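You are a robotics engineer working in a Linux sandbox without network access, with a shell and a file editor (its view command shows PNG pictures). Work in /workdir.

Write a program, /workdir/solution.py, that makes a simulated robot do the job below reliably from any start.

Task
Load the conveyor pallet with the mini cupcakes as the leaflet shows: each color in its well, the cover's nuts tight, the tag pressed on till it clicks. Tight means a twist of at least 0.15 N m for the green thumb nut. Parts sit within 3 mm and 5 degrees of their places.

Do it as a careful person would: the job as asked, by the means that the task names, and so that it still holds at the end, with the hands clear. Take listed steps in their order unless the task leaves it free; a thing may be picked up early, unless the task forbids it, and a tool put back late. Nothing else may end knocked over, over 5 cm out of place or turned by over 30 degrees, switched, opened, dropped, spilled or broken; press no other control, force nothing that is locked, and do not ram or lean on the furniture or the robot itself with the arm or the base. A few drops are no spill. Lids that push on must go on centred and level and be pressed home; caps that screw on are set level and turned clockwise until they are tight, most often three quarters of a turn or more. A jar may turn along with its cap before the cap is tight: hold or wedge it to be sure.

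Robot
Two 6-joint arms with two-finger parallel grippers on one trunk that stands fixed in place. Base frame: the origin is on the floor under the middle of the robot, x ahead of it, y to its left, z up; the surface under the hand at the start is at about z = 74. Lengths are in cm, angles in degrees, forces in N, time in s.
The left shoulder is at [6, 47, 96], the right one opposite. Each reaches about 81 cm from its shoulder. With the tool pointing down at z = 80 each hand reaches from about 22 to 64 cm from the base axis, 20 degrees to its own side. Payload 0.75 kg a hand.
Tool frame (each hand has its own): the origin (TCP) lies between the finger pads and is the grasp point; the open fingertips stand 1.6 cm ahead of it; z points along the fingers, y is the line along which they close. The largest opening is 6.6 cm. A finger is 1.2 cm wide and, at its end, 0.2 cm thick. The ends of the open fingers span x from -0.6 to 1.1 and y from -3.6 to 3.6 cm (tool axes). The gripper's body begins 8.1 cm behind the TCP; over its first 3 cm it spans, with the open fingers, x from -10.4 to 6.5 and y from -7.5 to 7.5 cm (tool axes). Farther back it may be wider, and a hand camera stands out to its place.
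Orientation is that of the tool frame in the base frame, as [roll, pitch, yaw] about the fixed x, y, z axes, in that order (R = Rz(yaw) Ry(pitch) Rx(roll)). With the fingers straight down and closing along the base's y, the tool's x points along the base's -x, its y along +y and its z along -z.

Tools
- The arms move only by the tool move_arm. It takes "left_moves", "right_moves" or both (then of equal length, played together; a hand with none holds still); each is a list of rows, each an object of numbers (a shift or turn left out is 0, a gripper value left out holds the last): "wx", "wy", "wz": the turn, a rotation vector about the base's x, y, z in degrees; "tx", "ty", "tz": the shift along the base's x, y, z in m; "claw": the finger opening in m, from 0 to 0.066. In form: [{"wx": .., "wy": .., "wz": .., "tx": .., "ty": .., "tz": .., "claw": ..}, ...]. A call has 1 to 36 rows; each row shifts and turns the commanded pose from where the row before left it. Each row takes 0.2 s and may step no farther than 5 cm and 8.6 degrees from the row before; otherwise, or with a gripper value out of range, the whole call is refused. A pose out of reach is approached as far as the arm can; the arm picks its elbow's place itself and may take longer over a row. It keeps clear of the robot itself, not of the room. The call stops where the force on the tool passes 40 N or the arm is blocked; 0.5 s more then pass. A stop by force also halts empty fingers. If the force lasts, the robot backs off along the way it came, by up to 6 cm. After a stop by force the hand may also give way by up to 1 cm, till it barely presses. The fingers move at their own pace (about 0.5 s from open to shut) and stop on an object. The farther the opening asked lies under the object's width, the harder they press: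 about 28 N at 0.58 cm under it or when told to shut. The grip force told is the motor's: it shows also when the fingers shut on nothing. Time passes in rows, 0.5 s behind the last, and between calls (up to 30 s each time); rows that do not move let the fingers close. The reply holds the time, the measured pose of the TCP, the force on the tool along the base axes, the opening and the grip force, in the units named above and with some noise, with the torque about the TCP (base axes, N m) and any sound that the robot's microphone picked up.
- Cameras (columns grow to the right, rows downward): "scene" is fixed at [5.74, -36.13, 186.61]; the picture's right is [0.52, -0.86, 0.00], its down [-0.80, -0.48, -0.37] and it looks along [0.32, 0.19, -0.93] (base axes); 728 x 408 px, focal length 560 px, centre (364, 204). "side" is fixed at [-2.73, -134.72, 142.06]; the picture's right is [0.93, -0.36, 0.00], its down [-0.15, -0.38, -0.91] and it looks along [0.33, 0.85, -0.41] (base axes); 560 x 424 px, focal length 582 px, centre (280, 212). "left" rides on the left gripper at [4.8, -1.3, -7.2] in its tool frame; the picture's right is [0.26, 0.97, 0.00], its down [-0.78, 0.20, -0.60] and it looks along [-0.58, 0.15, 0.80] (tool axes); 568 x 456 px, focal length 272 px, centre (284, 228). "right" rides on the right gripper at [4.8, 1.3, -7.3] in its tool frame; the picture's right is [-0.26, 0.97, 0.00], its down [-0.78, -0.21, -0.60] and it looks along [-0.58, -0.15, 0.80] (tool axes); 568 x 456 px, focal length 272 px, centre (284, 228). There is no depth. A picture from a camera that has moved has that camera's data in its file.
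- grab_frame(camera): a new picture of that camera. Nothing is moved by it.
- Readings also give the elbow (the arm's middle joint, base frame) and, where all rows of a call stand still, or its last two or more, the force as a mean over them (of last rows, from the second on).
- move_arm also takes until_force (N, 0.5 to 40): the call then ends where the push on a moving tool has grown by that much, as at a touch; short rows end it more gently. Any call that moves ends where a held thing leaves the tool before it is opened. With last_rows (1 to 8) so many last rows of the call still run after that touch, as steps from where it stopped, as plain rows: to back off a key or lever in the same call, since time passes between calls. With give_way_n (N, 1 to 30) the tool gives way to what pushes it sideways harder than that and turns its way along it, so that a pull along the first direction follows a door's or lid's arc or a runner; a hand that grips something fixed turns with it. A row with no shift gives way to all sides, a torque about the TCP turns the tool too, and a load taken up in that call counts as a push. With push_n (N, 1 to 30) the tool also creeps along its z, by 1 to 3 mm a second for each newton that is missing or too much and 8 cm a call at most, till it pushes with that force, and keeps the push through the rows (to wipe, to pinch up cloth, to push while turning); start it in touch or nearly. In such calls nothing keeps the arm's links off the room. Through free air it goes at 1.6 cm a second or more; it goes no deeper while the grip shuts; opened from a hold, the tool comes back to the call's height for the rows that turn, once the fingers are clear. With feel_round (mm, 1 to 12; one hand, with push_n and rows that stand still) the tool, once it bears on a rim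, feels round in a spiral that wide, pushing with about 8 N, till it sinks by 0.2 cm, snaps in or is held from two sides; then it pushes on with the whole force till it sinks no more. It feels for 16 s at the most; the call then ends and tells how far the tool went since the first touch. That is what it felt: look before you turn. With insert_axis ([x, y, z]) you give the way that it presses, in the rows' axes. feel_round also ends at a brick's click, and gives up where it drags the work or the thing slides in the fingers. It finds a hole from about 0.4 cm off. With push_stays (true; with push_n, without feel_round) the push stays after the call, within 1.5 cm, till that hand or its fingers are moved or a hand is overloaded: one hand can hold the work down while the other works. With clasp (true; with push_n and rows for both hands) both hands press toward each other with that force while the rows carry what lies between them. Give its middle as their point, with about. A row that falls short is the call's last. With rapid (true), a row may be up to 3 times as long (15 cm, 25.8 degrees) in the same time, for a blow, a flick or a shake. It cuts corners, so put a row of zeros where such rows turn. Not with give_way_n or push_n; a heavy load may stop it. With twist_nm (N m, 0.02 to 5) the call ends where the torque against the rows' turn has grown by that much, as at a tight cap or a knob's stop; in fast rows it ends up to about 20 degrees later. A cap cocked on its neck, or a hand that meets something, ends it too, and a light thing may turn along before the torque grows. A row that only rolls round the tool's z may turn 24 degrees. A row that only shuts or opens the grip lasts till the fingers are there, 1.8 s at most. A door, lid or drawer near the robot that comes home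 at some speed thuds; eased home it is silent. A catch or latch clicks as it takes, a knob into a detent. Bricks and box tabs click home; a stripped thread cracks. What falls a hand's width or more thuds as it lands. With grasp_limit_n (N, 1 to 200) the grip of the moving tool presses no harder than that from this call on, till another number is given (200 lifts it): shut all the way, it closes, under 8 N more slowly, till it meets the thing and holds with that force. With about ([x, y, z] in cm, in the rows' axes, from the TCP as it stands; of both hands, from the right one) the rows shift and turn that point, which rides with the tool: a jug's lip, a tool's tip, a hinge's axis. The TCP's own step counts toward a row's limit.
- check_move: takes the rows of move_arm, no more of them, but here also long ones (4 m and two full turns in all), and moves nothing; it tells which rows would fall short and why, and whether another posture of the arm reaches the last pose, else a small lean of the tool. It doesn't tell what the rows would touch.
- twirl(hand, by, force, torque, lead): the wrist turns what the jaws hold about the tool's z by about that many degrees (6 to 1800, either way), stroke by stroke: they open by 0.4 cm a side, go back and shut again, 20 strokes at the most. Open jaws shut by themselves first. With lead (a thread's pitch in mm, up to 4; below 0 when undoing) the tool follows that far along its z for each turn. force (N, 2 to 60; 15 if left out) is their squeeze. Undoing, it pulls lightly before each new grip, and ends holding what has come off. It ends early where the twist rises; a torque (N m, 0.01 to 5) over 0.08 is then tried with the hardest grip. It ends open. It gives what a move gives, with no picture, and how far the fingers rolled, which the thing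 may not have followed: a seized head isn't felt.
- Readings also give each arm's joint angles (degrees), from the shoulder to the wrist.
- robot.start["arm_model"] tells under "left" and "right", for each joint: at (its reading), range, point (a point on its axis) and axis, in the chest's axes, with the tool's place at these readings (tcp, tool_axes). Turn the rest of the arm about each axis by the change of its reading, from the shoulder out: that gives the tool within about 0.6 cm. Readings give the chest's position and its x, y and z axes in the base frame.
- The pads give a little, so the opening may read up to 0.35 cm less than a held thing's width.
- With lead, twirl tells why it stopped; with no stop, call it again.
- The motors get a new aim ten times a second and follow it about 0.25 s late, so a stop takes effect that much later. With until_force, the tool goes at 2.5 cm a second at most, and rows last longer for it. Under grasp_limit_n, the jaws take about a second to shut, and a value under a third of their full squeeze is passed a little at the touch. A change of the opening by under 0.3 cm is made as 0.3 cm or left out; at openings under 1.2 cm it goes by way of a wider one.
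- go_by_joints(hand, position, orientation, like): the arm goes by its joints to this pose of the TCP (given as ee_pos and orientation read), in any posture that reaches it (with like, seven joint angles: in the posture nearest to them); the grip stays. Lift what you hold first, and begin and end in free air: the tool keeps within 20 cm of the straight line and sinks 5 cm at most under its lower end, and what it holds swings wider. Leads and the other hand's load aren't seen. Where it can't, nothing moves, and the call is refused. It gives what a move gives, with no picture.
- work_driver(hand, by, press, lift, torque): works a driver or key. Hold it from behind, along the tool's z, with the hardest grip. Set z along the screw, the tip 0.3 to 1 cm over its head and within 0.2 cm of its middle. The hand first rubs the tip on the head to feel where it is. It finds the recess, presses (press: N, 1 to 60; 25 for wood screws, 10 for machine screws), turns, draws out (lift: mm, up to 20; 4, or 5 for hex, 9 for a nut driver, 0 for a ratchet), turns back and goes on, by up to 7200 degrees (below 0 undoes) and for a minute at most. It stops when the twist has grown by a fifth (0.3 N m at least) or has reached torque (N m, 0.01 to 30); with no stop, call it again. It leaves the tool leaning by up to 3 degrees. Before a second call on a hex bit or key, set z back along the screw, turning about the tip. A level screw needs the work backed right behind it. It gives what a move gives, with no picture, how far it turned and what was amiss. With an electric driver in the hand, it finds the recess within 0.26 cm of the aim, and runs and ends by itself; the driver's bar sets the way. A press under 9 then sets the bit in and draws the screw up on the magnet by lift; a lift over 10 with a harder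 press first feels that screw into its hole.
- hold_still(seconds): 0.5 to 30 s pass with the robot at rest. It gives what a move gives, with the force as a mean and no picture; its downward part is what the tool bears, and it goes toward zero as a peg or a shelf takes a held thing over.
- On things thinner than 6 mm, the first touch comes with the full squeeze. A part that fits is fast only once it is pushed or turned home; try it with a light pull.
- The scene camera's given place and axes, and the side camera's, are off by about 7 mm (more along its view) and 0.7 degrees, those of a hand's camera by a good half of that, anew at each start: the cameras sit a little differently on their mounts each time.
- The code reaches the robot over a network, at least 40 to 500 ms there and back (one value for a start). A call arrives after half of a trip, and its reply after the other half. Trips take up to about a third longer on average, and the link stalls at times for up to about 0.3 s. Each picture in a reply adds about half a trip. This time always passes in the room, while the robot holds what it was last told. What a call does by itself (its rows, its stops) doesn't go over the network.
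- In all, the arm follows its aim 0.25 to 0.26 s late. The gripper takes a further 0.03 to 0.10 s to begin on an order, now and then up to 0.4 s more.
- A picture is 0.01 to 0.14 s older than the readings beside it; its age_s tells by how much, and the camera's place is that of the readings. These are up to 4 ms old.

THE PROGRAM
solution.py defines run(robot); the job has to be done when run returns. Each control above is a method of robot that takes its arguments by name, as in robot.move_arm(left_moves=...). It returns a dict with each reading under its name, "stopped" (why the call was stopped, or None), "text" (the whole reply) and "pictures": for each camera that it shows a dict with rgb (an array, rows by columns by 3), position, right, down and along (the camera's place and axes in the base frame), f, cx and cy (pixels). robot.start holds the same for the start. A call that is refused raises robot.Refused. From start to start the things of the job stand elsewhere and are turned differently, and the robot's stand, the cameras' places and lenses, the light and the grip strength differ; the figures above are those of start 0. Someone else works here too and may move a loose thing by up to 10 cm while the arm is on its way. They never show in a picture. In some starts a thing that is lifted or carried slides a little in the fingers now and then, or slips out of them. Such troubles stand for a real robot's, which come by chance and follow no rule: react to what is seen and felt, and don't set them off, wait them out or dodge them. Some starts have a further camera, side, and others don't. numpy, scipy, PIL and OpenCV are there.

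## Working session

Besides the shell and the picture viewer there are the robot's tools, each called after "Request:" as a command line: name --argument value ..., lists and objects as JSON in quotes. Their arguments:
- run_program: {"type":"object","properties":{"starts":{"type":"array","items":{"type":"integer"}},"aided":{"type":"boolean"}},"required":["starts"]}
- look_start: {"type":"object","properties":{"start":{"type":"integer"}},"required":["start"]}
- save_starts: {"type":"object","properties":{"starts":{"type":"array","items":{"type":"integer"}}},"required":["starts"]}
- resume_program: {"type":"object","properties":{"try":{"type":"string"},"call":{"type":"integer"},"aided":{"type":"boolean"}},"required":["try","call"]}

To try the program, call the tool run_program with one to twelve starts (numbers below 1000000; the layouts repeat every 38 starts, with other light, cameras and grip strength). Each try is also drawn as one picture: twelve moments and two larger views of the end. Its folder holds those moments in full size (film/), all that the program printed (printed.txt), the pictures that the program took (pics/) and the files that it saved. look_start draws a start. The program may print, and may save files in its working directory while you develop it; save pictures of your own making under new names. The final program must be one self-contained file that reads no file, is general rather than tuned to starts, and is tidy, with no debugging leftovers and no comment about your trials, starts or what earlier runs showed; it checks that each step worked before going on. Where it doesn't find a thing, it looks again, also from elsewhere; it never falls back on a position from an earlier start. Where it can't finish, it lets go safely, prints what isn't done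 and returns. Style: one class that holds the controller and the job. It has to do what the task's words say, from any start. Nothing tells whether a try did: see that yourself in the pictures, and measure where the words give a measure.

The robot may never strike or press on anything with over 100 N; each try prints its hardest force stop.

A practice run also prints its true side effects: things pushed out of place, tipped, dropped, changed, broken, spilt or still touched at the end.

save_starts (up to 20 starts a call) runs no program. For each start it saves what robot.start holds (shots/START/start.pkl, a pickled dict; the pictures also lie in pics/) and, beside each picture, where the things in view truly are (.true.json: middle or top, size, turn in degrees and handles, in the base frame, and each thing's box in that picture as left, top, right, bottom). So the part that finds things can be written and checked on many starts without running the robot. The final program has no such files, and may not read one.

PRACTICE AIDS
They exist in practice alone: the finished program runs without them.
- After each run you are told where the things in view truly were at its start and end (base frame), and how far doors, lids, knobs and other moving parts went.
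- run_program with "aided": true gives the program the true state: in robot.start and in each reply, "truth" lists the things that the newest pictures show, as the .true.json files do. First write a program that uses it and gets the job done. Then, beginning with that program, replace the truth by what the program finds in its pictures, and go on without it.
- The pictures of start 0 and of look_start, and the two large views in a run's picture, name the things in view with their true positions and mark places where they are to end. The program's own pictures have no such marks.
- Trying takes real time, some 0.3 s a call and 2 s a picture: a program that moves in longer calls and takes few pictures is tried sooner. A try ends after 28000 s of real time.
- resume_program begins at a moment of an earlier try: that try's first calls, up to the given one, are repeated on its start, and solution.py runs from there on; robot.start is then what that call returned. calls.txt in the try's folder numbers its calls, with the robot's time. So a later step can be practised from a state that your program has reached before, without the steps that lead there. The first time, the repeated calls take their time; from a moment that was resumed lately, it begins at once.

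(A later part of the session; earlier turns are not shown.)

View /workdir/runs/045_start3048/film.png

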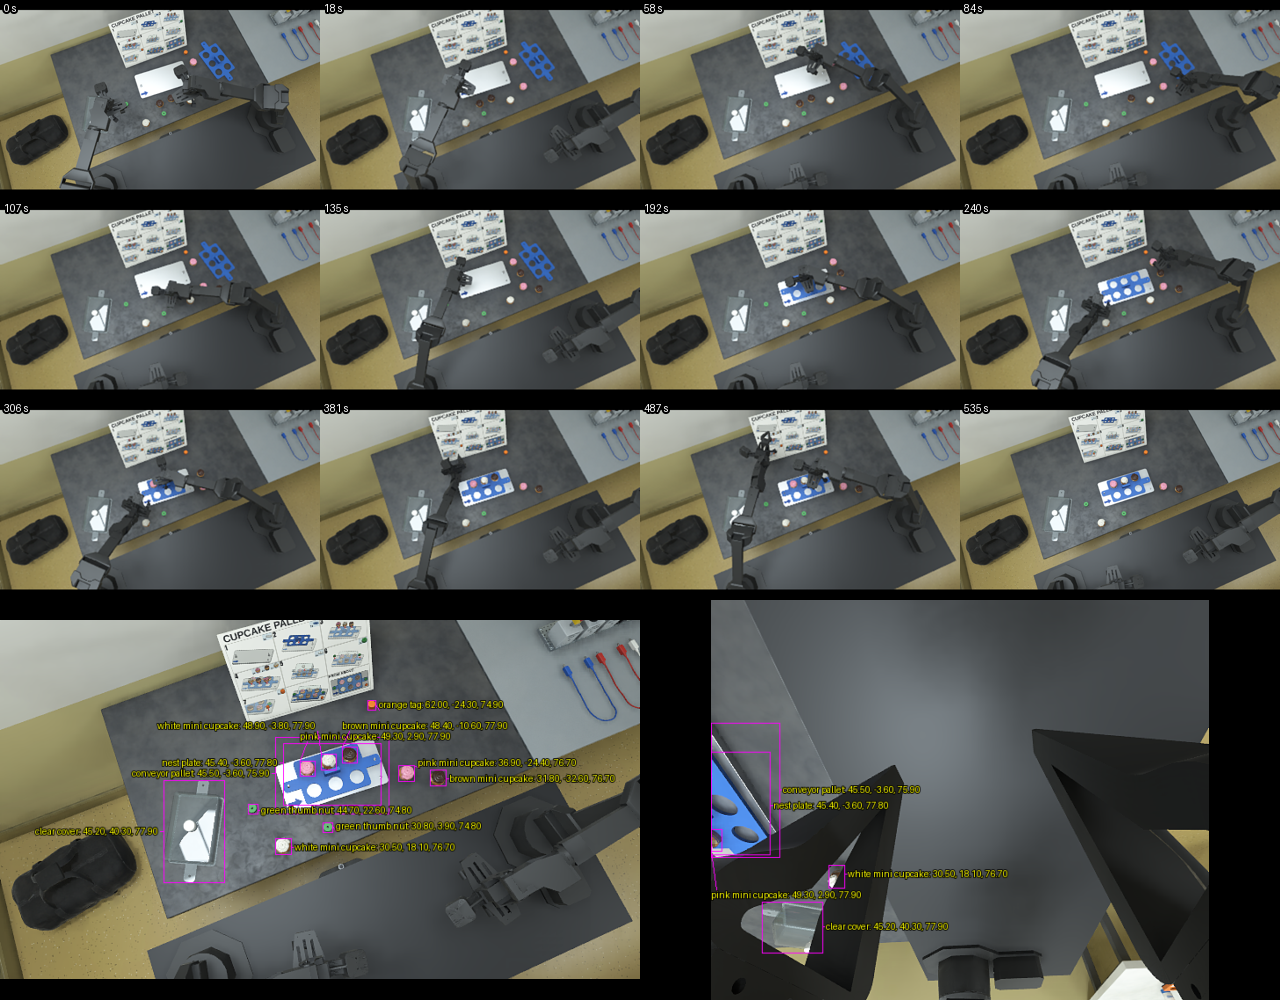

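```bash
cd /workdir && ls && cat src/50_core*
```

```text
__pycache__
a.png
a1.py
a10.py
a2.py
a3.py
a4.py
a5.py
a6.py
a7.py
a8.py
a9.py
an.py
b1.py
b2.py
c1.py
c2.py
c3.py
c4.py
c5.py
c6.py
c7.py
cb.py
cb2.py
chk.py
co.py
cupev.py
cv1.py
cv2_.py
cv3.py
cv4.py
d1.py
d2.py
d3.py
d4.py
d5.py
d6.py
dall.sh
dry.py
dryrun
e0.py
e1.py
e10.py
e11.py
e12.py
e13.py
e14.py
e15.py
e2.py
e3.py
e4.py
e5.py
e6.py
e7.py
e8.py
e9.py
ed.py
exp_base.py
exp_head.py
ff.py
fits.pkl
fitstand.py
kin.py
labsrc.py
leaflets.pkl
lg.sh
lib0.py
mk.sh
mont.py
np2.py
np3.py
np_.py
nutt.py
nw.py
nw2.py
oviews.pkl
p.py
p1.py
pics
plot.py
pv.py
q1.py
q10.py
q11.py
q2.py
q3.pkl
q3.py
q4.py
q5.py
q6.py
q7.py
q8.py
q9.py
refit.py
rolls.sh
runs
shots
sol_032.py
sol_037.py
sol_042.py
solution.py
src
src_027
src_030
src_031
src_034
src_037
src_042
st.py
start0
t.py
t1.py
tools.py
v
v.py
views.pkl
wd.py
zoom.py
zz.py

# ---------------------------------------------------------------- the controller and the job

class PalletLoader:
    """Keeps one estimate of the arms' errors and of where all things are, and does the job with it."""

    def __init__(self, robot):
        self.robot, self.reply = robot, robot.start
        self.state, self.doubt = np.zeros(0), np.zeros((0, 0))
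        self.arms, self.cameras = {}, {}
        for hand in HANDS:
            joints = read_joints(hand, robot.start)
            tool = forward(hand, joints)[0]
            errors = self.add_state(rad(np.r_[DRIFT, [2.0] * 6, 0, 0.1, 0.15, 0.6, 0.6, 0, 0, 0, 0, 0.3, 0.3, 0]))
            self.arms[hand] = SimpleNamespace(joints=joints, command=tool, errors=errors, lag=np.zeros(6),
                                              push=0.0, parked=False,
                                              fingers=self.add_thing("fingers", np.eye(4), [0.03] * 3 + [0] * 3, hand))
            self.cameras[hand] = self.add_thing("camera", inv(tool) @ self.camera_pose(robot.start["pictures"][hand]),
                                                np.r_[0.3, 0.3, 0.5, rad([0.5] * 3)], hand)
        for name in set(robot.start["pictures"]) - set(HANDS):
            self.cameras[name] = self.add_thing("camera", self.camera_pose(robot.start["pictures"][name]),
                                                np.r_[0.7, 0.7, 1.2, rad([0.8] * 3)])
        self.pallet, self.leaflet = (self.add_thing(kind, None, np.zeros(6)) for kind in ("pallet", "leaflet"))
        self.load = [self.add_thing(seat.kind, None, np.zeros(6), seat=seat) for step in STEPS for seat in step]
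        self.nest, self.cover = (part for part in self.load if not part.colour)
        self.parts = [self.nest, self.pallet, self.leaflet, self.cover] + [part for part in self.load if part.colour]
        self.table = self.workplace = self.taken_from = self.hold = None
        self.clicked = False

    # ------------------------------------------------------------ the estimate

    @staticmethod
    def camera_pose(picture):
        axes = np.stack([picture["right"], picture["down"], picture["along"]], 1)
        return frame(picture["position"], Rotation.from_matrix(axes).as_matrix())

    @property
    def things(self):
        """The parts whose places are known."""
        return [part for part in self.parts if part.base is not None]

    def add_state(self, spread):
        at = slice(len(self.state), len(self.state) + len(spread))
        self.state, self.doubt = np.pad(self.state, (0, len(spread))), np.pad(self.doubt, (0, len(spread)))
        self.doubt[at, at] = np.diag(np.square(spread))
        return at

    def add_thing(self, kind, base, spread, parent=None, seat=None):
        return SimpleNamespace(at=self.add_state(spread), kind=kind, parent=parent, base=base,
                               seat=seat, colour=seat and seat.colour, done=False, tried=[])

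    def joint_errors(self, hand, joints):
        """How a joint's true angle hangs on the arm's errors: drift, offset, sag and play."""
        torques = gravity_torques(hand, joints)
        return np.hstack([np.eye(6), np.eye(6), np.diag(torques), np.diag(np.tanh(torques / 0.05))])

    def locate(self, what):
        """The pose of a hand's tool or of a thing, and its twist for each number of the state."""
        slope = np.zeros((6, len(self.state)))
        if what is None:
            return np.eye(4), slope
        if isinstance(what, str):
            arm = self.arms[what]
            errors = self.joint_errors(what, arm.joints)
            pose, axes, points = forward(what, arm.joints + errors @ self.state[arm.errors])
            slope[:, arm.errors] = np.vstack([np.cross(points, axes).T, axes.T]) @ errors
            return pose, slope
        pose, slope = self.locate(what.parent)
        pose = pose @ what.base @ nudge(self.state[what.at])
        slope[:, what.at] = twists(pose)
        return pose, slope

    def pose(self, what):
        return self.locate(what)[0]

    def relation(self, thing, other):
        """The thing's pose in the other's axes, and its step in its own axes for each number of the state."""
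        (pose, slope), (other_pose, other_slope) = self.locate(thing), self.locate(other)
        return inv(other_pose) @ pose, inv(twists(pose)) @ (slope - other_slope)

    def attach(self, thing, parent, spread, base=None):
        """From now on the thing rides with the parent: where it is, or anew at the given base."""
        change = np.eye(len(self.state))
        thing.base, change[thing.at] = self.relation(thing, parent) if base is None else (base, 0)
        self.doubt = change @ self.doubt @ change.T
        thing.parent = parent
        self.state[thing.at] = 0
        self.loosen(thing, spread)

    def loosen(self, thing, spread):
        self.doubt[thing.at, thing.at] += np.diag(np.square(spread))

    def take_readings(self, reply):
        self.reply = reply
        self.clicked |= any(sound in str(reply.get("heard")) for sound in ("snap", "click"))
        for hand, arm in self.arms.items():
            joints = read_joints(hand, reply)
            kept = np.exp(-norm(joints - arm.joints) / rad(40))
            arm.joints = joints
            drift = slice(arm.errors.start, arm.errors.start + 6)
            self.state[drift] *= kept
            self.doubt[drift] *= kept
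            self.doubt[:, drift] *= kept
            self.doubt[drift, drift] += (1 - kept ** 2) * np.diag(rad(DRIFT) ** 2)
        return reply

    def opening(self, hand):
        return self.reply[hand + "_grip_width"]

    # ------------------------------------------------------------ looking

    def grab(self, camera):
        return self.robot.grab_frame(camera=camera)["pictures"][camera]

    def look(self, camera, *things):
        """Corrects the estimate by a new picture, and tells for each thing whether it was seen."""
        picture = self.grab(camera)
        return [self.observe(camera, picture, thing) for thing in things]

    def blind_spots(self, camera, picture):
        if camera in HANDS:
            return finger_mask(picture, self.relation(self.cameras[camera], camera)[0], self.opening(camera))
        return np.zeros(picture["rgb"].shape[:2], np.uint8)

    def observe(self, camera, picture, thing):
        lens = self.cameras[camera]
        mask, eye_pose = self.blind_spots(camera, picture), self.pose(lens)
        others = [(other.kind, inv(self.pose(other))) for other in self.things if other is not thing]

        def hidden(points, pixels, pose):
            if thing.kind == "fingers":
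                return np.zeros(len(points), bool)
            return (mask[tuple(pixels.round().astype(int).T[::-1])] > 0) | obscured(
                thing, apply(eye_pose @ pose, points), eye_pose[:3, 3], others)

        pose, _, doubt = self.sighting(thing, lens)
        fit = fit_edges(picture, thing, pose, doubt, hidden)
        for slack in (SLACK_HELD, SLACK_SLID) if thing.parent in HANDS else (SLACK_RESTING,):
            if fit is None or fit.part > 0.8 and fit.surprise < 20:
                break
            moved = fit_edges(picture, thing, pose, doubt + np.diag(slack ** 2), hidden)
            to_beat = max(0.7, fit.part + (0.1 if fit.surprise < 20 else -0.02))
            if moved and moved.part > to_beat and moved.surprise < 20:
                self.loosen(thing, slack)
                fit = moved
                break
        if fit is None or fit.length < 25:
            return None
        if fit.part < 0.6 or fit.surprise > 25:
            return False
        self.correct(thing, lens, fit.pose, fit.info, fit.pull)
        return True

    def sighting(self, thing, lens):
        """The thing's relation to a camera, and the covariance of that pose in one picture."""
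        pose, slope = self.relation(thing, lens)
        shake = inv(twists(pose)) * np.r_[[0.01] * 3, rad([0.03] * 3)]
        return pose, slope, slope @ self.doubt @ slope.T + shake @ shake.T

    def correct(self, thing, lens, seen, info, pull):
        """Takes in a measurement of the thing's pose in the camera's axes, given as normal equations at seen."""
        before = self.state.copy()
        for _ in range(3):
            pose, slope, doubt = self.sighting(thing, lens)
            gain = self.doubt @ slope.T @ inv(np.eye(6) + info @ doubt)
            self.state = before + gain @ (pull - info @ (own_step(seen, pose) + slope @ (before - self.state)))
        self.doubt -= gain @ info @ slope @ self.doubt
        self.doubt = (self.doubt + self.doubt.T) / 2

    # ------------------------------------------------------------ moving

    def joints_for(self, hand, pose):
        """The joint readings at which the tool truly has this pose."""
        joints = inverse(hand, pose)
        return joints - self.joint_errors(hand, joints) @ self.state[self.arms[hand].errors]

    def play(self, rows, **options):
        """Plays rows for one hand or both. A stop that wasn't asked for ends the step that is under way."""
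        for first in range(0, max(map(len, rows.values())), 36):
            moves = {hand + "_moves": own[first:first + 36] for hand, own in rows.items()}
            reply = self.take_readings(self.robot.move_arm(**moves, **options))
            if reply["stopped"]:
                for hand in rows:
                    self.arms[hand].command = forward(hand, self.arms[hand].joints)[0]
                if "twist_nm" not in options or "torque" not in reply["stopped"]:
                    raise RuntimeError(reply["stopped"])
        return reply

    def lead(self, hand, joints, way):
        """How far the command has to be ahead of each joint, for its load and for its friction on the given way."""
        torques = gravity_torques(hand, joints) + self.arms[hand].push * jacobian(hand, joints)[2] / 100
        return self.arms[hand].lag - SAG * torques + way * (FRICTION + LOAD_FRICTION * np.abs(torques))

    def follow(self, paths, free=False, **options):
        """Moves each hand along its path. A joint's command leads it by its friction and lets it rest at the end;
        in free air the lead is corrected by where the joint ends."""
        steps, ends = {}, {}
        for hand, poses in paths.items():
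            arm = self.arms[hand]
            aim, way, commands = arm.joints.copy(), np.zeros(6), []
            shift = arm.joints - self.joints_for(hand, self.pose(hand))
            for pose in poses:
                joints = self.joints_for(hand, pose) + shift
                due = np.abs(joints - aim) > rad(0.03)
                way[due], aim[due] = np.sign(joints - aim)[due], joints[due]
                commands.append(aim + self.lead(hand, aim, way))
            commands += [commands[-1]] * 2 + [aim + self.lead(hand, aim, 0.0)]
            commands = [arm.command] + [forward(hand, joints)[0] for joints in commands]
            steps[hand] = np.array([pose_error(*pair) for pair in zip(commands[1:], commands)])
            arm.command, arm.parked, ends[hand] = commands[-1], False, (aim, np.abs(way))
        counts = np.ceil(np.max([np.maximum(norm(own[:, :3], axis=1) / 4.9, norm(own[:, 3:], axis=1) / rad(8.5))
                                 for own in steps.values()], 0).clip(1)).astype(int)
        reply = self.play({hand: [row_of(step) for step in np.repeat(own / counts[:, None], counts, 0)]
                           for hand, own in steps.items()}, **options)
        for hand, (aim, moved) in ends.items():
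            self.arms[hand].lag += 0.35 * free * moved * np.clip(aim - self.arms[hand].joints, -0.006, 0.006)
        return reply

    def move(self, hand, *goals, step=3.0, free=True, **options):
        poses = [self.pose(hand)]
        for goal in goals:
            poses += path_between(hand, poses[-1], goal, step)
        return self.follow({hand: poses[1:]}, free, **options)

    def settle(self, hand, goal, within, tries=3):
        for _ in range(tries):
            error = pose_error(goal, self.pose(hand))
            if norm(error[:3]) < within and norm(error[3:]) < within / 12:
                break
            self.move(hand, goal, step=1.0)
        if norm(pose_error(goal, self.pose(hand))[:3]) > 0.9:
            raise RuntimeError(f"the {hand} hand doesn't get to its place")

    def resume_control(self, hand):
        """In free air, gives the arm an outright command for where it is, so that later rows add to a known one."""
        arm = self.arms[hand]
        arm.command = forward(hand, arm.joints + self.lead(hand, arm.joints, 0.0))[0]
        self.take_readings(self.robot.go_by_joints(
            hand=hand, position=arm.command[:3, 3].tolist(), like=list(self.reply[hand + "_joint angles"]),
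            orientation=Rotation.from_matrix(arm.command[:3, :3]).as_euler("xyz", degrees=True).tolist()))

    def grip(self, hand, width, **options):
        """Opens or shuts the fingers, and waits till they are there or stand."""
        self.play({hand: [{"claw": width / 100}]}, **options)
        before = width
        for _ in range(5):
            if abs(self.opening(hand) - before) > 0.15:
                before = self.opening(hand)
                self.play({hand: [{}]})

    def held_by(self, hand):
        return next((thing for thing in self.things if thing.parent == hand), None)

    def obstacles(self, *without):
        return [(thing.kind, self.pose(thing)) for thing in self.things
                if thing.parent not in HANDS and thing not in without]

    def in_way_of(self, hand):
        return self.obstacles() + [("hand", self.pose(OTHER[hand]))]

    def travel(self, hand, goal):
        """Goes to the goal, up, over and down, as low as is clear of everything."""
        start, held = self.pose(hand), self.held_by(hand)
        points, obstacles = hand_points(self.opening(hand)), self.in_way_of(hand)
        if held:
            points = np.vstack([points, apply(self.relation(held, hand)[0], footprint(held.kind))])
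        for height in np.arange(min(start[2, 3], goal[2, 3]), 112, 1.5):
            over = [raised(pose, max(0, height - pose[2, 3])) for pose in (start, goal)]
            if gaps(over[:1] + path_between(hand, *over, 2.0), points, obstacles).min() > (2.8 if held else 1.5):
                stops = [pose for pose, end in zip(over, (start, goal)) if pose[2, 3] > end[2, 3]]
                return self.move(hand, *stops, goal, step=2.5 if held else 4.0)
        raise RuntimeError(f"the {hand} hand has no clear way")

    def park(self, *hands):
        """Takes the hands back over the robot's own stand, out of the cameras' and each other's way."""
        for hand in hands:
            if not self.arms[hand].parked:
                self.travel(hand, PARKED[hand])
                self.arms[hand].parked = True

    def aim_camera(self, hand, target, distance, least_lean=0, roll=0, swings=(0, -25, 25, -50, 50)):
        """Goes to a free pose from which the hand's camera has the target so far away, clear of the fingers.
        Tells whether there is one."""
        ray = self.relation(self.cameras[hand], hand)[0] @ [*(distance * np.array([0, -0.4, 0.92])), 1]
        for lean in range(least_lean, 66, 4):
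            for swing in swings:
                turn = tool_pose((0, 0, 0), bearing(hand, target) + rad(swing), rad(lean))[:3, :3] @ rot_z(rad(roll))
                pose = frame(target - turn @ ray[:3], turn)
                if reachable(hand, pose, 0.3) and gaps([pose], hand_points(OPEN), self.in_way_of(hand)).min() > 3:
                    self.travel(hand, pose)
                    return True
        return False
```

```bash
cd /workdir && ls runs | tail -20; ls runs/045_start3048; grep -n "" runs/045_start3048/calls.txt | awk -F'[: ]' '{print}' | sed -n 1,5p; cat lg.sh; cat exp_base.py; cat mk.sh; cat e15.py; cat e0.py
```

```text
044_start3032
044_start3036
044_start3037
044_start3038
044_start3039
044_start3040
044_start3041
044_start3042
044_start3043
044_start3044
045_start3029
045_start3031
045_start3038
045_start3040
045_start3044
045_start3045
045_start3046
045_start3047
045_start3048
045_start3049
calls.txt
film
film.png
log.pkl
log.txt
pics
printed.txt
rec.pkl
solution.py
1:1 0.8 s go_by_joints
2:2 5.3 s move_arm
3:3 6.1 s go_by_joints
4:4 11.3 s move_arm
5:5 11.3 s grab_frame
# lg.sh dir pattern before after [nth]
grep -n -E "$2" runs/$1/log.txt | sed -n "${5:-1}p" | cut -d: -f1 | (read n; sed -n "$((n-$3)),$((n+$4))p" runs/$1/log.txt) | sed -E 's/ +/ /g; s/\[ /[/g; s/ \]/]/g; s/<fill//; s/<attempt//' | cut -c1-175


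import pickle,sys,time
TRIES=5
np.set_printoptions(suppress=True,precision=2,linewidth=200)
KIND={'conveyor pallet':'pallet','nest plate':'nest','clear cover':'cover','green thumb nut':'nut','orange tag':'tag'}
MID={'cupcake':2.7,'nut':.8,'tag':.9,'nest':1.8,'cover':3.9,'pallet':1.9}
class Lab(PalletLoader):
    def __init__(s,robot):
        s.log=[]; s.out=open('log.txt','w'); s.truth=robot.start.get('truth'); s.npic=0; s.last_fit=None
        super().__init__(robot)
    def say(s,*a): print(*a,file=s.out,flush=True)
    def where(s):
        f=sys._getframe(2); n=[]
        while f and len(n)<4:
            if f.f_code.co_name not in('move','follow','look','expect','<listcomp>','<genexpr>','grab','play','wrapped','observe'): n.append(f.f_code.co_name)
            f=f.f_back
        return '<'.join(n[:3])
    def grab(s,c):
        r=s.robot.grab_frame(camera=c); p=r['pictures'][c]; s.truth=r.get('truth'); s.npic+=1
        s.log.append(dict(cam=c,n=s.npic,tag=s.where(),clock=s.reply['clock'],pic={k:v for k,v in p.items() if k!='rgb'},truth=s.truth,fits=[],opening={h:s.opening(h) for h in HANDS}))
        s.note(); return p
    def note(s):
        e=s.log[-1]; e.update(eye=s.pose(s.cameras[e['cam']]),tools={h:s.pose(h) for h in HANDS},things=[(t.kind,t.colour,s.pose(t)) for t in s.things])
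    def off(s,t):
        T=[a for a in s.truth or [] if KIND.get(a['name'],'cupcake' if 'mini' in a['name'] else None)==t.kind and (not t.colour or t.colour in a['name'])]
        if not T: return ''
        m=apply(s.pose(t),[0,0,MID[t.kind]]); a=min(T,key=lambda a:norm(m-a['centre']))
        return 'true %s tilt %s off %s'%(a['centre'],a['tilt'],m-a['centre'])
    def observe(s,c,p,t):
        f=super().observe(c,p,t); l=s.last_fit; e=s.log[-1]
        M=s.relation(t,t.parent)[0] if t.parent else None
        s.say('   #%d'%s.npic,e['tag'].split('<')[0],c,name_of(t),'ok' if f else 'BAD',*(('p%.2f l%d s%.0f'%(l.part,l.length,l.surprise),) if l else ()),s.off(t),*(('rel',M[:3,3],'tl %.1f'%np.degrees(np.arccos(min(1,s.pose(t)[2,2])))) if t.parent else ()))
        e['fits'].append((t.kind,f,l and (l.edge.pixels.astype(np.float32),l.good,None))); s.note()
        return f
    def play(s,rows,**o):
        try: return super().play(rows,**o)
        finally:
            r=s.reply
            if r['stopped'] or r.get('heard') or 'heard' in r['text']: s.say('!!! t%.0f'%r['clock'],s.where(),r['stopped'],r.get('heard'),[l for l in r['text'].split('\n') if 'heard' in l])
    def follow(s,paths,free=False,**o):
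        r=super().follow(paths,free,**o)
        for h,ps in paths.items():
            e=pose_error(ps[-1],s.pose(h)); s.say('t%.0f'%r['clock'],s.where(),h,ps[-1][:3,3],'err',e[:3],np.degrees(e[3:]).round(1),'F',r[h+'_ft_force'],'w',r[h+'_grip_width'],'push %d'%s.arms[h].push if s.arms[h].push else '')
        return r
    def close_on(s,h,k):
        try: super().close_on(h,k)
        finally: s.say('GRIP',h,k,s.opening(h),s.reply[h+'_grasp_force'])
    def turn_nut(s,h,q):
        super().turn_nut(h,q); s.say('ROLL',h,'(48, 4, %d)'%(25 if q>20 else 15),s.reply[h+'_moment'][2],'w',s.opening(h))
    def is_tight(s,h):
        q=s.arms[h].joints[5]; m=super().is_tight(h); s.say('TEST',h,m,'rolled %.0f'%np.degrees(s.arms[h].joints[5]-q),s.opening(h),s.reply[h+'_grasp_force']); return m
    def sits(s,p,h):
        r=super().sits(p,h); s.say('SITS',p.kind,r,norm(s.ears_off(p),axis=1),s.ears_off(p).ravel(),s.off(p)); return r
    def withdraw(s): s.say('== WITHDRAW'); super().withdraw()
    def attempt(s,step,*a):
        for again in range(TRIES):
            try:
                if again and step!=s.withdraw: s.withdraw(); s.survey()
                step(*a); return True
            except (RuntimeError,s.robot.Refused) as m:
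                print(f"At {s.reply['clock']:.0f} s: {m}"); s.say('== MISHAP',m)
        return False
    def save(s): pickle.dump(s.log,open('log.pkl','wb'))
def traced(name):
    def wrapped(s,*a,**k):
        s.say('== %s t%.0f'%(name,s.reply['clock']),*[name_of(x) if hasattr(x,'kind') else '%s lean %.0f cost %.1f'%(x.hand,np.degrees(np.arccos(-x.hold[2,2])),x.cost) if hasattr(x,'hold') else x if isinstance(x,np.ndarray) else '' for x in a])
        try: return getattr(PalletLoader,name)(s,*a,**k)
        except Exception as e: s.say('== FAILED',name,repr(e)); raise
    setattr(Lab,name,wrapped)
for n in 'survey calibrate take put_aside slide fit_plate seat_cupcake screw_on press_on'.split(): traced(n)
def run(robot):
    s=Lab(robot)
    try: s.work()
    finally: s.save()
#!/bin/bash
(python3 labsrc.py; cat exp_base.py $1) > solution.py
OFF_CENTRE=0.12
class Lab2(Lab):
    rec=[]
    def tru(s,p):
        T=s.truth; z=lambda t:complex(*t['centre'][:2]); P=[t for t in T if t['name']=='conveyor pallet']
        C=[t for t in T if 'mini' in t['name'] and p.colour in t['name']]
        if not P or not C: return None
        C=min(C,key=lambda t:abs(z(t)-complex(*s.pose(p)[:2,3])))
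        return dict(d=z(C)-z(P[0]),yaw=P[0]['yaw'],eyaw=np.degrees(yaw_of(s.pose(s.pallet))),tilt=C['tilt'],z=C['centre'][2])
    def check_seat(s,h,p,w):
        super().check_seat(h,p,w)
        s.rec.append(dict(hand=h,colour=p.colour,seat=p.seat.pose[:2,3].copy(),rel=s.relation(p,s.pallet)[0],tool=inv(s.pose(s.pallet))@s.pose(h),true=s.tru(p)))
def run(robot):
    s=Lab2(robot)
    try:
        if s.attempt(s.get_ready): print(all(s.attempt(s.fill, step) for step in STEPS[:3] for _ in step))
        s.attempt(s.withdraw)
    finally: s.save(); pickle.dump(s.rec,open('rec.pkl','wb'))
```

```bash
cd /workdir && awk '$2>195 && $2<245' runs/045_start3048/calls.txt; bash lg.sh 045_start3048 '^t222' 22 14; cat runs/045_start3048/printed.txt
```

```text
113 198.1 s move_arm
114 198.2 s grab_frame
115 198.5 s grab_frame
116 201.2 s move_arm
117 201.2 s grab_frame
118 201.5 s grab_frame
119 203.4 s move_arm
120 204.8 s move_arm
121 204.8 s grab_frame
122 205.2 s grab_frame
123 211.3 s move_arm
124 211.3 s grab_frame
125 211.6 s grab_frame
126 213.7 s move_arm
127 213.8 s grab_frame
128 214.2 s grab_frame
129 215.9 s move_arm
130 216.9 s move_arm
131 219.2 s move_arm
132 220.0 s move_arm
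133 221.9 s move_arm
134 222.0 s grab_frame
135 223.2 s move_arm
136 224.2 s move_arm
137 228.0 s move_arm
138 228.1 s grab_frame
139 232.3 s move_arm
140 233.4 s move_arm
141 238.0 s move_arm
142 238.1 s grab_frame
143 240.2 s move_arm
144 240.2 s grab_frame
145 242.4 s move_arm
146 242.4 s grab_frame
147 244.0 s move_arm
 #40 ear_height right pallet BAD true [45.5, -3.6, 75.9] tilt 0 off [-0.58 -0.04 -0.]
 #40 ear_height right nest ok p0.95 l991 s0 true [45.4, -3.6, 80.8] tilt 0 off [-0.57 -0.09 0.07] rel [0.45 -0.01 2.8] tl 0.1
 #41 ear_height left pallet ok p1.00 l410 s1 true [45.5, -3.6, 75.9] tilt 0 off [-0.57 -0.04 -0.]
 #41 ear_height left nest ok p0.84 l1627 s1 true [45.4, -3.6, 80.8] tilt 0 off [-0.57 -0.09 0.05] rel [0.45 -0.01 2.8] tl 0.1
t203 settle<wiggle_on<set_on_studs right [44.95 -3.18 80.94] err [0.07 0.02 -0.29] [-0.2 0.1 0.] F [-10.2, -12.0, -0.8] w 1.14 
t205 settle<wiggle_on<set_on_studs right [44.95 -3.18 80.94] err [0.01 -0.02 -0.05] [-0.2 0.1 -0.] F [3.1, 2.3, -0.6] w 1.14 
 #42 ear_height right pallet BAD true [45.5, -3.6, 75.9] tilt 0 off [-0.56 -0.04 -0.]
 #42 ear_height right nest ok p0.95 l992 s0 true [45.5, -3.5, 79.9] tilt 0 off [-0.57 -0.12 0.1] rel [0.45 -0.01 2.79] tl 0.2
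 #43 ear_height left pallet ok p1.00 l358 s0 true [45.5, -3.6, 75.9] tilt 0 off [-0.56 -0.04 -0.]
 #43 ear_height left nest ok p0.84 l1655 s0 true [45.5, -3.5, 79.9] tilt 0 off [-0.57 -0.13 0.1] rel [0.45 -0.01 2.79] tl 0.2
t211 wiggle_on<set_on_studs<fit_plate right [44.95 -3.19 79.59] err [-0.01 0.12 -0.] [0.1 -0.1 -0.] F [-3.8, -5.1, -0.9] w 1.14 
 #44 ear_height right pallet BAD true [45.5, -3.6, 75.9] tilt 0 off [-0.56 -0.05 -0.]
 #44 ear_height right nest ok p0.89 l992 s0 true [45.5, -3.7, 78.6] tilt 0 off [-0.56 -0.07 -0.] rel [0.46 -0.01 2.8] tl 0.3
 #45 ear_height left pallet ok p1.00 l424 s0 true [45.5, -3.6, 75.9] tilt 0 off [-0.56 -0.04 -0.]
 #45 ear_height left nest ok p0.84 l1548 s1 true [45.5, -3.7, 78.6] tilt 0 off [-0.53 -0.06 0.01] rel [0.46 -0.01 2.8] tl 0.2
t214 lower<set_on_studs<fit_plate right [44.95 -3.19 78.55] err [-0.02 0.08 -0.32] [0. 0.1 0.1] F [3.3, 5.6, 1.4] w 1.14 
 #46 ear_height right pallet BAD true [45.5, -3.6, 75.9] tilt 0 off [-0.56 -0.05 -0.]
 #46 ear_height right nest ok p0.89 l993 s0 true [45.5, -3.6, 77.8] tilt 0 off [-0.56 -0.14 0.06] rel [0.46 -0. 2.8] tl 0.1
 #47 ear_height left pallet ok p1.00 l471 s1 true [45.5, -3.6, 75.9] tilt 0 off [-0.56 -0.05 -0.]
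 #47 ear_height left nest ok p0.83 l1449 s0 true [45.5, -3.6, 77.8] tilt 0 off [-0.56 -0.14 0.05] rel [0.46 -0. 2.81] tl 0.2
t216 lower<set_on_studs<fit_plate right [44.97 -3.19 78.8] err [-0.05 0.01 -0.18] [-0.1 0.2 0.1] F [4.1, 5.0, -0.5] w 1.14 
t219 rise<set_on_studs<fit_plate right [44.91 -3.28 85.99] err [0.04 0.01 -0.44] [-0.2 0.1 -0.] F [-6.6, -6.6, -0.3] w 3.04 
t222 travel<aim_camera<sits left [41.38 14.26 87.37] err [1.53 1.18 0.53] [0.5 2.2 -14.5] F [-4.1, -2.1, -5.4] w 6.6 
 #48 sits left pallet ok p0.98 l518 s1 true [45.5, -3.6, 75.9] tilt 0 off [-0.57 -0.06 -0.]
 #48 sits left nest ok p0.88 l1521 s1 true [45.6, -3.5, 77.8] tilt 0 off [-0.58 -0.14 0.04] rel [-0.02 0.09 2.05] tl 0.2
t223 travel<park<sits left [1. 19.5 100.] err [-38.98 6.32 13.03] [45.8 15.9 -50.4] F [1.6, -1.7, -5.1] w 6.6 
t228 travel<aim_camera<sits right [39.39 -17.87 89.31] err [-0.32 -0.12 -0.1] [-0.2 0.1 0.2] F [0.2, 0.3, 1.2] w 6.6 
 #49 sits right pallet ok p1.00 l444 s1 true [45.5, -3.6, 75.9] tilt 0 off [-0.57 -0.06 -0.]
 #49 sits right nest ok p0.91 l1371 s2 true [45.6, -3.5, 77.8] tilt 0 off [-0.59 -0.13 0.03] rel [-0.01 0.08 2.03] tl 0.2
t232 travel<park<sits right [1. -19.5 100.] err [0.22 0.01 -0.11] [0.2 0. -0.2] F [0.2, -1.1, -1.3] w 6.6 
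SITS nest True [0.09 0.09] [-0.01 0.07 0.05 -0.01 0.09 0.01] true [45.6, -3.5, 77.8] tilt 0 off [-0.59 -0.13 0.03]
== seat_cupcake t232 pink cupcake
== take t232 pink cupcake [[-0.79 -0.5 0.35 -0.1]
 [-0.46 0.87 0.2 -0.06]
 [-0.41 0. -0.91 3.48]
 [0. 0. 0. 1.]]
t238 travel<reach_for<take right [49.61 -27.49 85.7] err [-0.1 0.01 0.06] [0. -0.1 -0.] F [-1.7, 0.6, 0.9] w 5.8 
At 379 s: the white cupcake isn't where it should be
At 417 s: the white cupcake isn't where it should be
At 456 s: the white cupcake isn't where it should be
At 496 s: the white cupcake isn't where it should be
At 526 s: the left hand doesn't get to its place
False
```

```bash
cd /workdir && cat src/10_head* src/20_geom*
```

```text
"""Loads the conveyor pallet with mini cupcakes, as its leaflet shows.

One Kalman filter holds the errors of the arms and cameras and the poses of all things; every picture corrects it by
fitting the parts' edges. The pallet is first drawn to where the hands reach its studs. Then come the leaflet's steps:
nest, two rows of cupcakes, cover, thumb nuts, tag. Each is checked; after a mishap the robot looks anew and redoes it.

Lengths are in cm and angles in radians unless a name says otherwise. A pose is a 4 x 4 matrix.
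"""
from itertools import combinations
from types import SimpleNamespace

import cv2
import numpy as np
from scipy.spatial.transform import Rotation

inv, norm, rad = np.linalg.inv, np.linalg.norm, np.radians

TABLE = 74.0
STAND = (16.2, 84.2)              # x and z of the edge of the robot's own stand
BULK = [(x, y, z) for x, y in ((1.8, 6.2), (1.8, -6.2), (-1.8, 6.2), (-1.8, -6.2)) for z in (-5, -11)] + [
    (5, 0, -8.7), (5, 0, -12.7), (0, 1.4, 1.6), (0, -1.4, 1.6)]      # what an arm keeps clear of it, in the tool's axes
HANDS = ("left", "right")
SIDE = {"left": 1.0, "right": -1.0}
SHOULDER = {hand: np.array([6.0, 47.0 * SIDE[hand], 96.0]) for hand in HANDS}
OTHER = dict(zip(HANDS, HANDS[::-1]))
UPPER_ARM, FOREARM, HAND_LENGTH = np.array([6.0, 0.0, 30.0]), 30.0, 20.0
REACH = 59.6                      # shoulder to wrist, with the elbow still a little bent
EASY_REACH = 58.0                 # and with it bent enough for fine moves
OPEN = 6.6
DOWN = np.diag([-1.0, 1.0, -1.0])
UP = np.array([0.0, 0.0, 1.0])

DRIFT = np.array([0.06, 0.06, 0.08, 0.15, 0.15, 0.12])     # degrees that a joint's error wanders with the posture
SAG = rad([0.0, 0.145, 0.135, 1.0, 0.75, 0.0])             # per N m of the arm's own weight
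FRICTION = rad([0.27, 0.25, 0.29, 0.06, 0.13, 0.21])
LOAD_FRICTION = rad([0.0, 0.05, 0.02, 0.0, 0.0, 0.0])

SLACK_HELD = np.r_[0.3, 0.3, 0.3, rad([4.0, 4.0, 3.0])]    # how far a thing may have shifted unnoticed
SLACK_SLID = np.r_[0.3, 0.3, 1.0, rad([4.0, 4.0, 3.0])]
SLACK_RESTING = np.r_[0.6, 0.6, 0.0, rad([0.0, 0.0, 3.0])]
SLACK_ASKEW = np.r_[0.0, 0.0, 0.3, rad([0.0, 1.5, 0.4])]  # a plate may rest on one stud
SLACK_FALLEN = np.r_[0.8, 0.8, 0.8, rad([8.0, 5.0, 4.0])]

# ---------------------------------------------------------------- geometry

def rot(vector):
    return cv2.Rodrigues(np.asarray(vector, float))[0]


def rot_z(angle):
    return rot([0.0, 0.0, angle])


def rot_vector(matrix):
    return Rotation.from_matrix(matrix[:3, :3]).as_rotvec()


def frame(place=(0, 0, 0), turn=np.eye(3)):
    pose = np.eye(4)
    pose[:3, :3], pose[:3, 3] = turn, place
    return pose


def upright(place, yaw=0.0):
    return frame(place, rot_z(yaw))


def yaw_of(pose):
    return np.arctan2(pose[1, 0], pose[0, 0])


def wrap(angle, period=2 * np.pi):
    return (angle + period / 2) % period - period / 2


def apply(pose, points):
    return np.asarray(points, float) @ pose[:3, :3].T + pose[:3, 3]


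def raised(pose, by):
    return frame(UP * by) @ pose


def backed(pose, by):
    return pose @ frame(-UP * by)


def nudge(step):
    return frame(step[:3], rot(step[3:]))


def twists(pose):
    """Maps a small step in the pose's own axes to a twist about the base frame's origin."""
    turn = pose[:3, :3]
    return np.block([[turn, np.cross(pose[:3, 3], turn.T).T], [np.zeros((3, 3)), turn]])


def tool_pose(place, heading, lean=0.0):
    """Fingers down, the camera behind them as seen along the heading, the tips leaning ahead."""
    return frame(place, rot_z(heading) @ rot([0.0, -lean, 0.0]) @ DOWN)


def bearing(hand, place):
    offset = np.asarray(place)[:2] - SHOULDER[hand][:2]
    return np.arctan2(offset[1], offset[0])


def away(hand, pose):
    return norm(pose[:2, 3] - SHOULDER[hand][:2])


def nearest_hand(pose):
    return min(HANDS, key=lambda hand: away(hand, pose))


def lean_for(hand, pose):
    """Roughly the degrees by which the hand has to lean to reach there."""
    return np.degrees(np.arcsin(np.clip((away(hand, pose) - 57.5) / HAND_LENGTH, 0, 1)))


# ---------------------------------------------------------------- kinematics

def forward(hand, joints):
    """The tool's pose, and each joint's axis and a point on it."""
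    pose, axes, points = frame(SHOULDER[hand]), [], []
    links = (0 * UP, UPPER_ARM, 0 * UP, FOREARM * UP, 0 * UP, HAND_LENGTH * UP)
    for angle, axis, link in zip(joints, (2, 1, 1, 2, 1, 2), links):
        axes.append(pose[:3, axis])
        points.append(pose[:3, 3])
        pose = pose @ frame(turn=rot(angle * np.eye(3)[axis])) @ frame(link)
    return pose, np.array(axes), np.array(points)


def wrist_of(pose):
    return pose[:3, 3] - HAND_LENGTH * pose[:3, 2]


def inverse(hand, pose):
    offset = wrist_of(pose) - SHOULDER[hand]
    upper, crook = norm(UPPER_ARM), np.arctan2(UPPER_ARM[0], UPPER_ARM[2])
    bend = np.arccos(np.clip((offset @ offset - upper ** 2 - FOREARM ** 2) / (2 * upper * FOREARM), -1, 1))
    swing = np.arctan2(offset[1], offset[0])
    lift = (np.arctan2(norm(offset[:2]), offset[2]) - crook
            - np.arctan2(FOREARM * np.sin(bend), upper + FOREARM * np.cos(bend)))
    rest = (rot_z(swing) @ rot([0.0, lift + bend + crook, 0.0])).T @ pose[:3, :3]
    return np.array([swing, lift, bend + crook, np.arctan2(rest[1, 2], rest[0, 2]),
                     np.arccos(np.clip(rest[2, 2], -1, 1)), np.arctan2(rest[2, 1], -rest[2, 0])])


def reachable(hand, pose, spare=0.0):
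    if not 22 < norm(wrist_of(pose) - SHOULDER[hand]) < REACH - spare:
        return False
    joints = np.degrees(inverse(hand, pose))
    return joints[1] < 68.3 and abs(joints[3]) < 100 and 12 < joints[4] < 120 and abs(joints[5]) < 165


def jacobian(hand, joints):
    """The TCP's shift and turn for each joint."""
    pose, axes, points = forward(hand, joints)
    return np.vstack([np.cross(axes, pose[:3, 3] - points).T, axes.T])


def pose_error(goal, pose):
    return np.r_[goal[:3, 3] - pose[:3, 3], rot_vector(goal[:3, :3] @ pose[:3, :3].T)]


def row_of(step):
    return dict(zip(("tx", "ty", "tz", "wx", "wy", "wz"), np.r_[step[:3] / 100, np.degrees(step[3:])].tolist()))


def gravity_torques(hand, joints):
    """Rough torques of the arm's own weight on its joints, in N m."""
    pose, axes, points = forward(hand, joints)
    masses = (((points[1] + points[2]) / 2, 2), ((points[2] + points[4]) / 2, 4),
              (0.55 * points[4] + 0.45 * pose[:3, 3], 6))
    torques = np.zeros(6)
    for centre, count in masses:
        torques[:count] += (axes[:count] * np.cross(centre - points[:count], -0.09 * UP)).sum(1)
    return torques


def read_joints(hand, reply):
    """The joint angles, refined by the finer reading of the tool's pose."""
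    mirror = -SIDE[hand]
    joints = rad(np.delete(reply[hand + "_joint angles"], 2)) * [mirror, 1, 1, mirror, 1, mirror]
    read = frame(reply[hand + "_ee_pos"],
                 Rotation.from_euler("xyz", reply[hand + "_orientation"], degrees=True).as_matrix())
    weight = 1 / np.r_[[0.01] * 3, [0.0006] * 3]
    rows = np.vstack([weight[:, None] * jacobian(hand, joints), np.eye(6) / 0.0006])
    wanted = np.r_[weight * pose_error(read, forward(hand, joints)[0]), np.zeros(6)]
    return joints + np.linalg.lstsq(rows, wanted, rcond=None)[0]


def path_between(hand, start, goal, step):
    """Poses from start to goal, eased at both ends; the hand turns the way that its wrist can."""
    def angles(pose):
        heading, pitch, roll = Rotation.from_matrix(pose[:3, :3] @ DOWN).as_euler("ZYX")
        swing = bearing(hand, wrist_of(pose))
        return np.array([swing + wrap(heading - swing), pitch, roll])
    first, turn = angles(start), angles(goal) - angles(start)
    shift = goal[:3, 3] - start[:3, 3]
    count = int(np.ceil(1.25 * max(norm(shift) / step, norm(turn) / rad(2.0 * step + 0.5), 0.1)))
    pace = np.minimum(np.minimum(np.arange(count) + 1, count - np.arange(count)), max(1, count // 5))
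    nearest = min(26, *(norm((wrist_of(pose) - SHOULDER[hand])[:2]) for pose in (start, goal)))
    poses = []
    for part in np.cumsum(pace) / pace.sum():
        pose = frame(start[:3, 3] + part * shift,
                     Rotation.from_euler("ZYX", first + part * turn).as_matrix() @ DOWN)
        offset = wrist_of(pose) - SHOULDER[hand]
        radius = np.clip(norm(offset[:2]), nearest, np.sqrt((REACH + 0.4) ** 2 - offset[2] ** 2))
        pose[:2, 3] += offset[:2] * (radius / norm(offset[:2]) - 1)
        poses.append(pose)
    return poses


PARKED = {hand: tool_pose([1, 19.5 * SIDE[hand], 100], rad(-100) * SIDE[hand]) for hand in HANDS}
```

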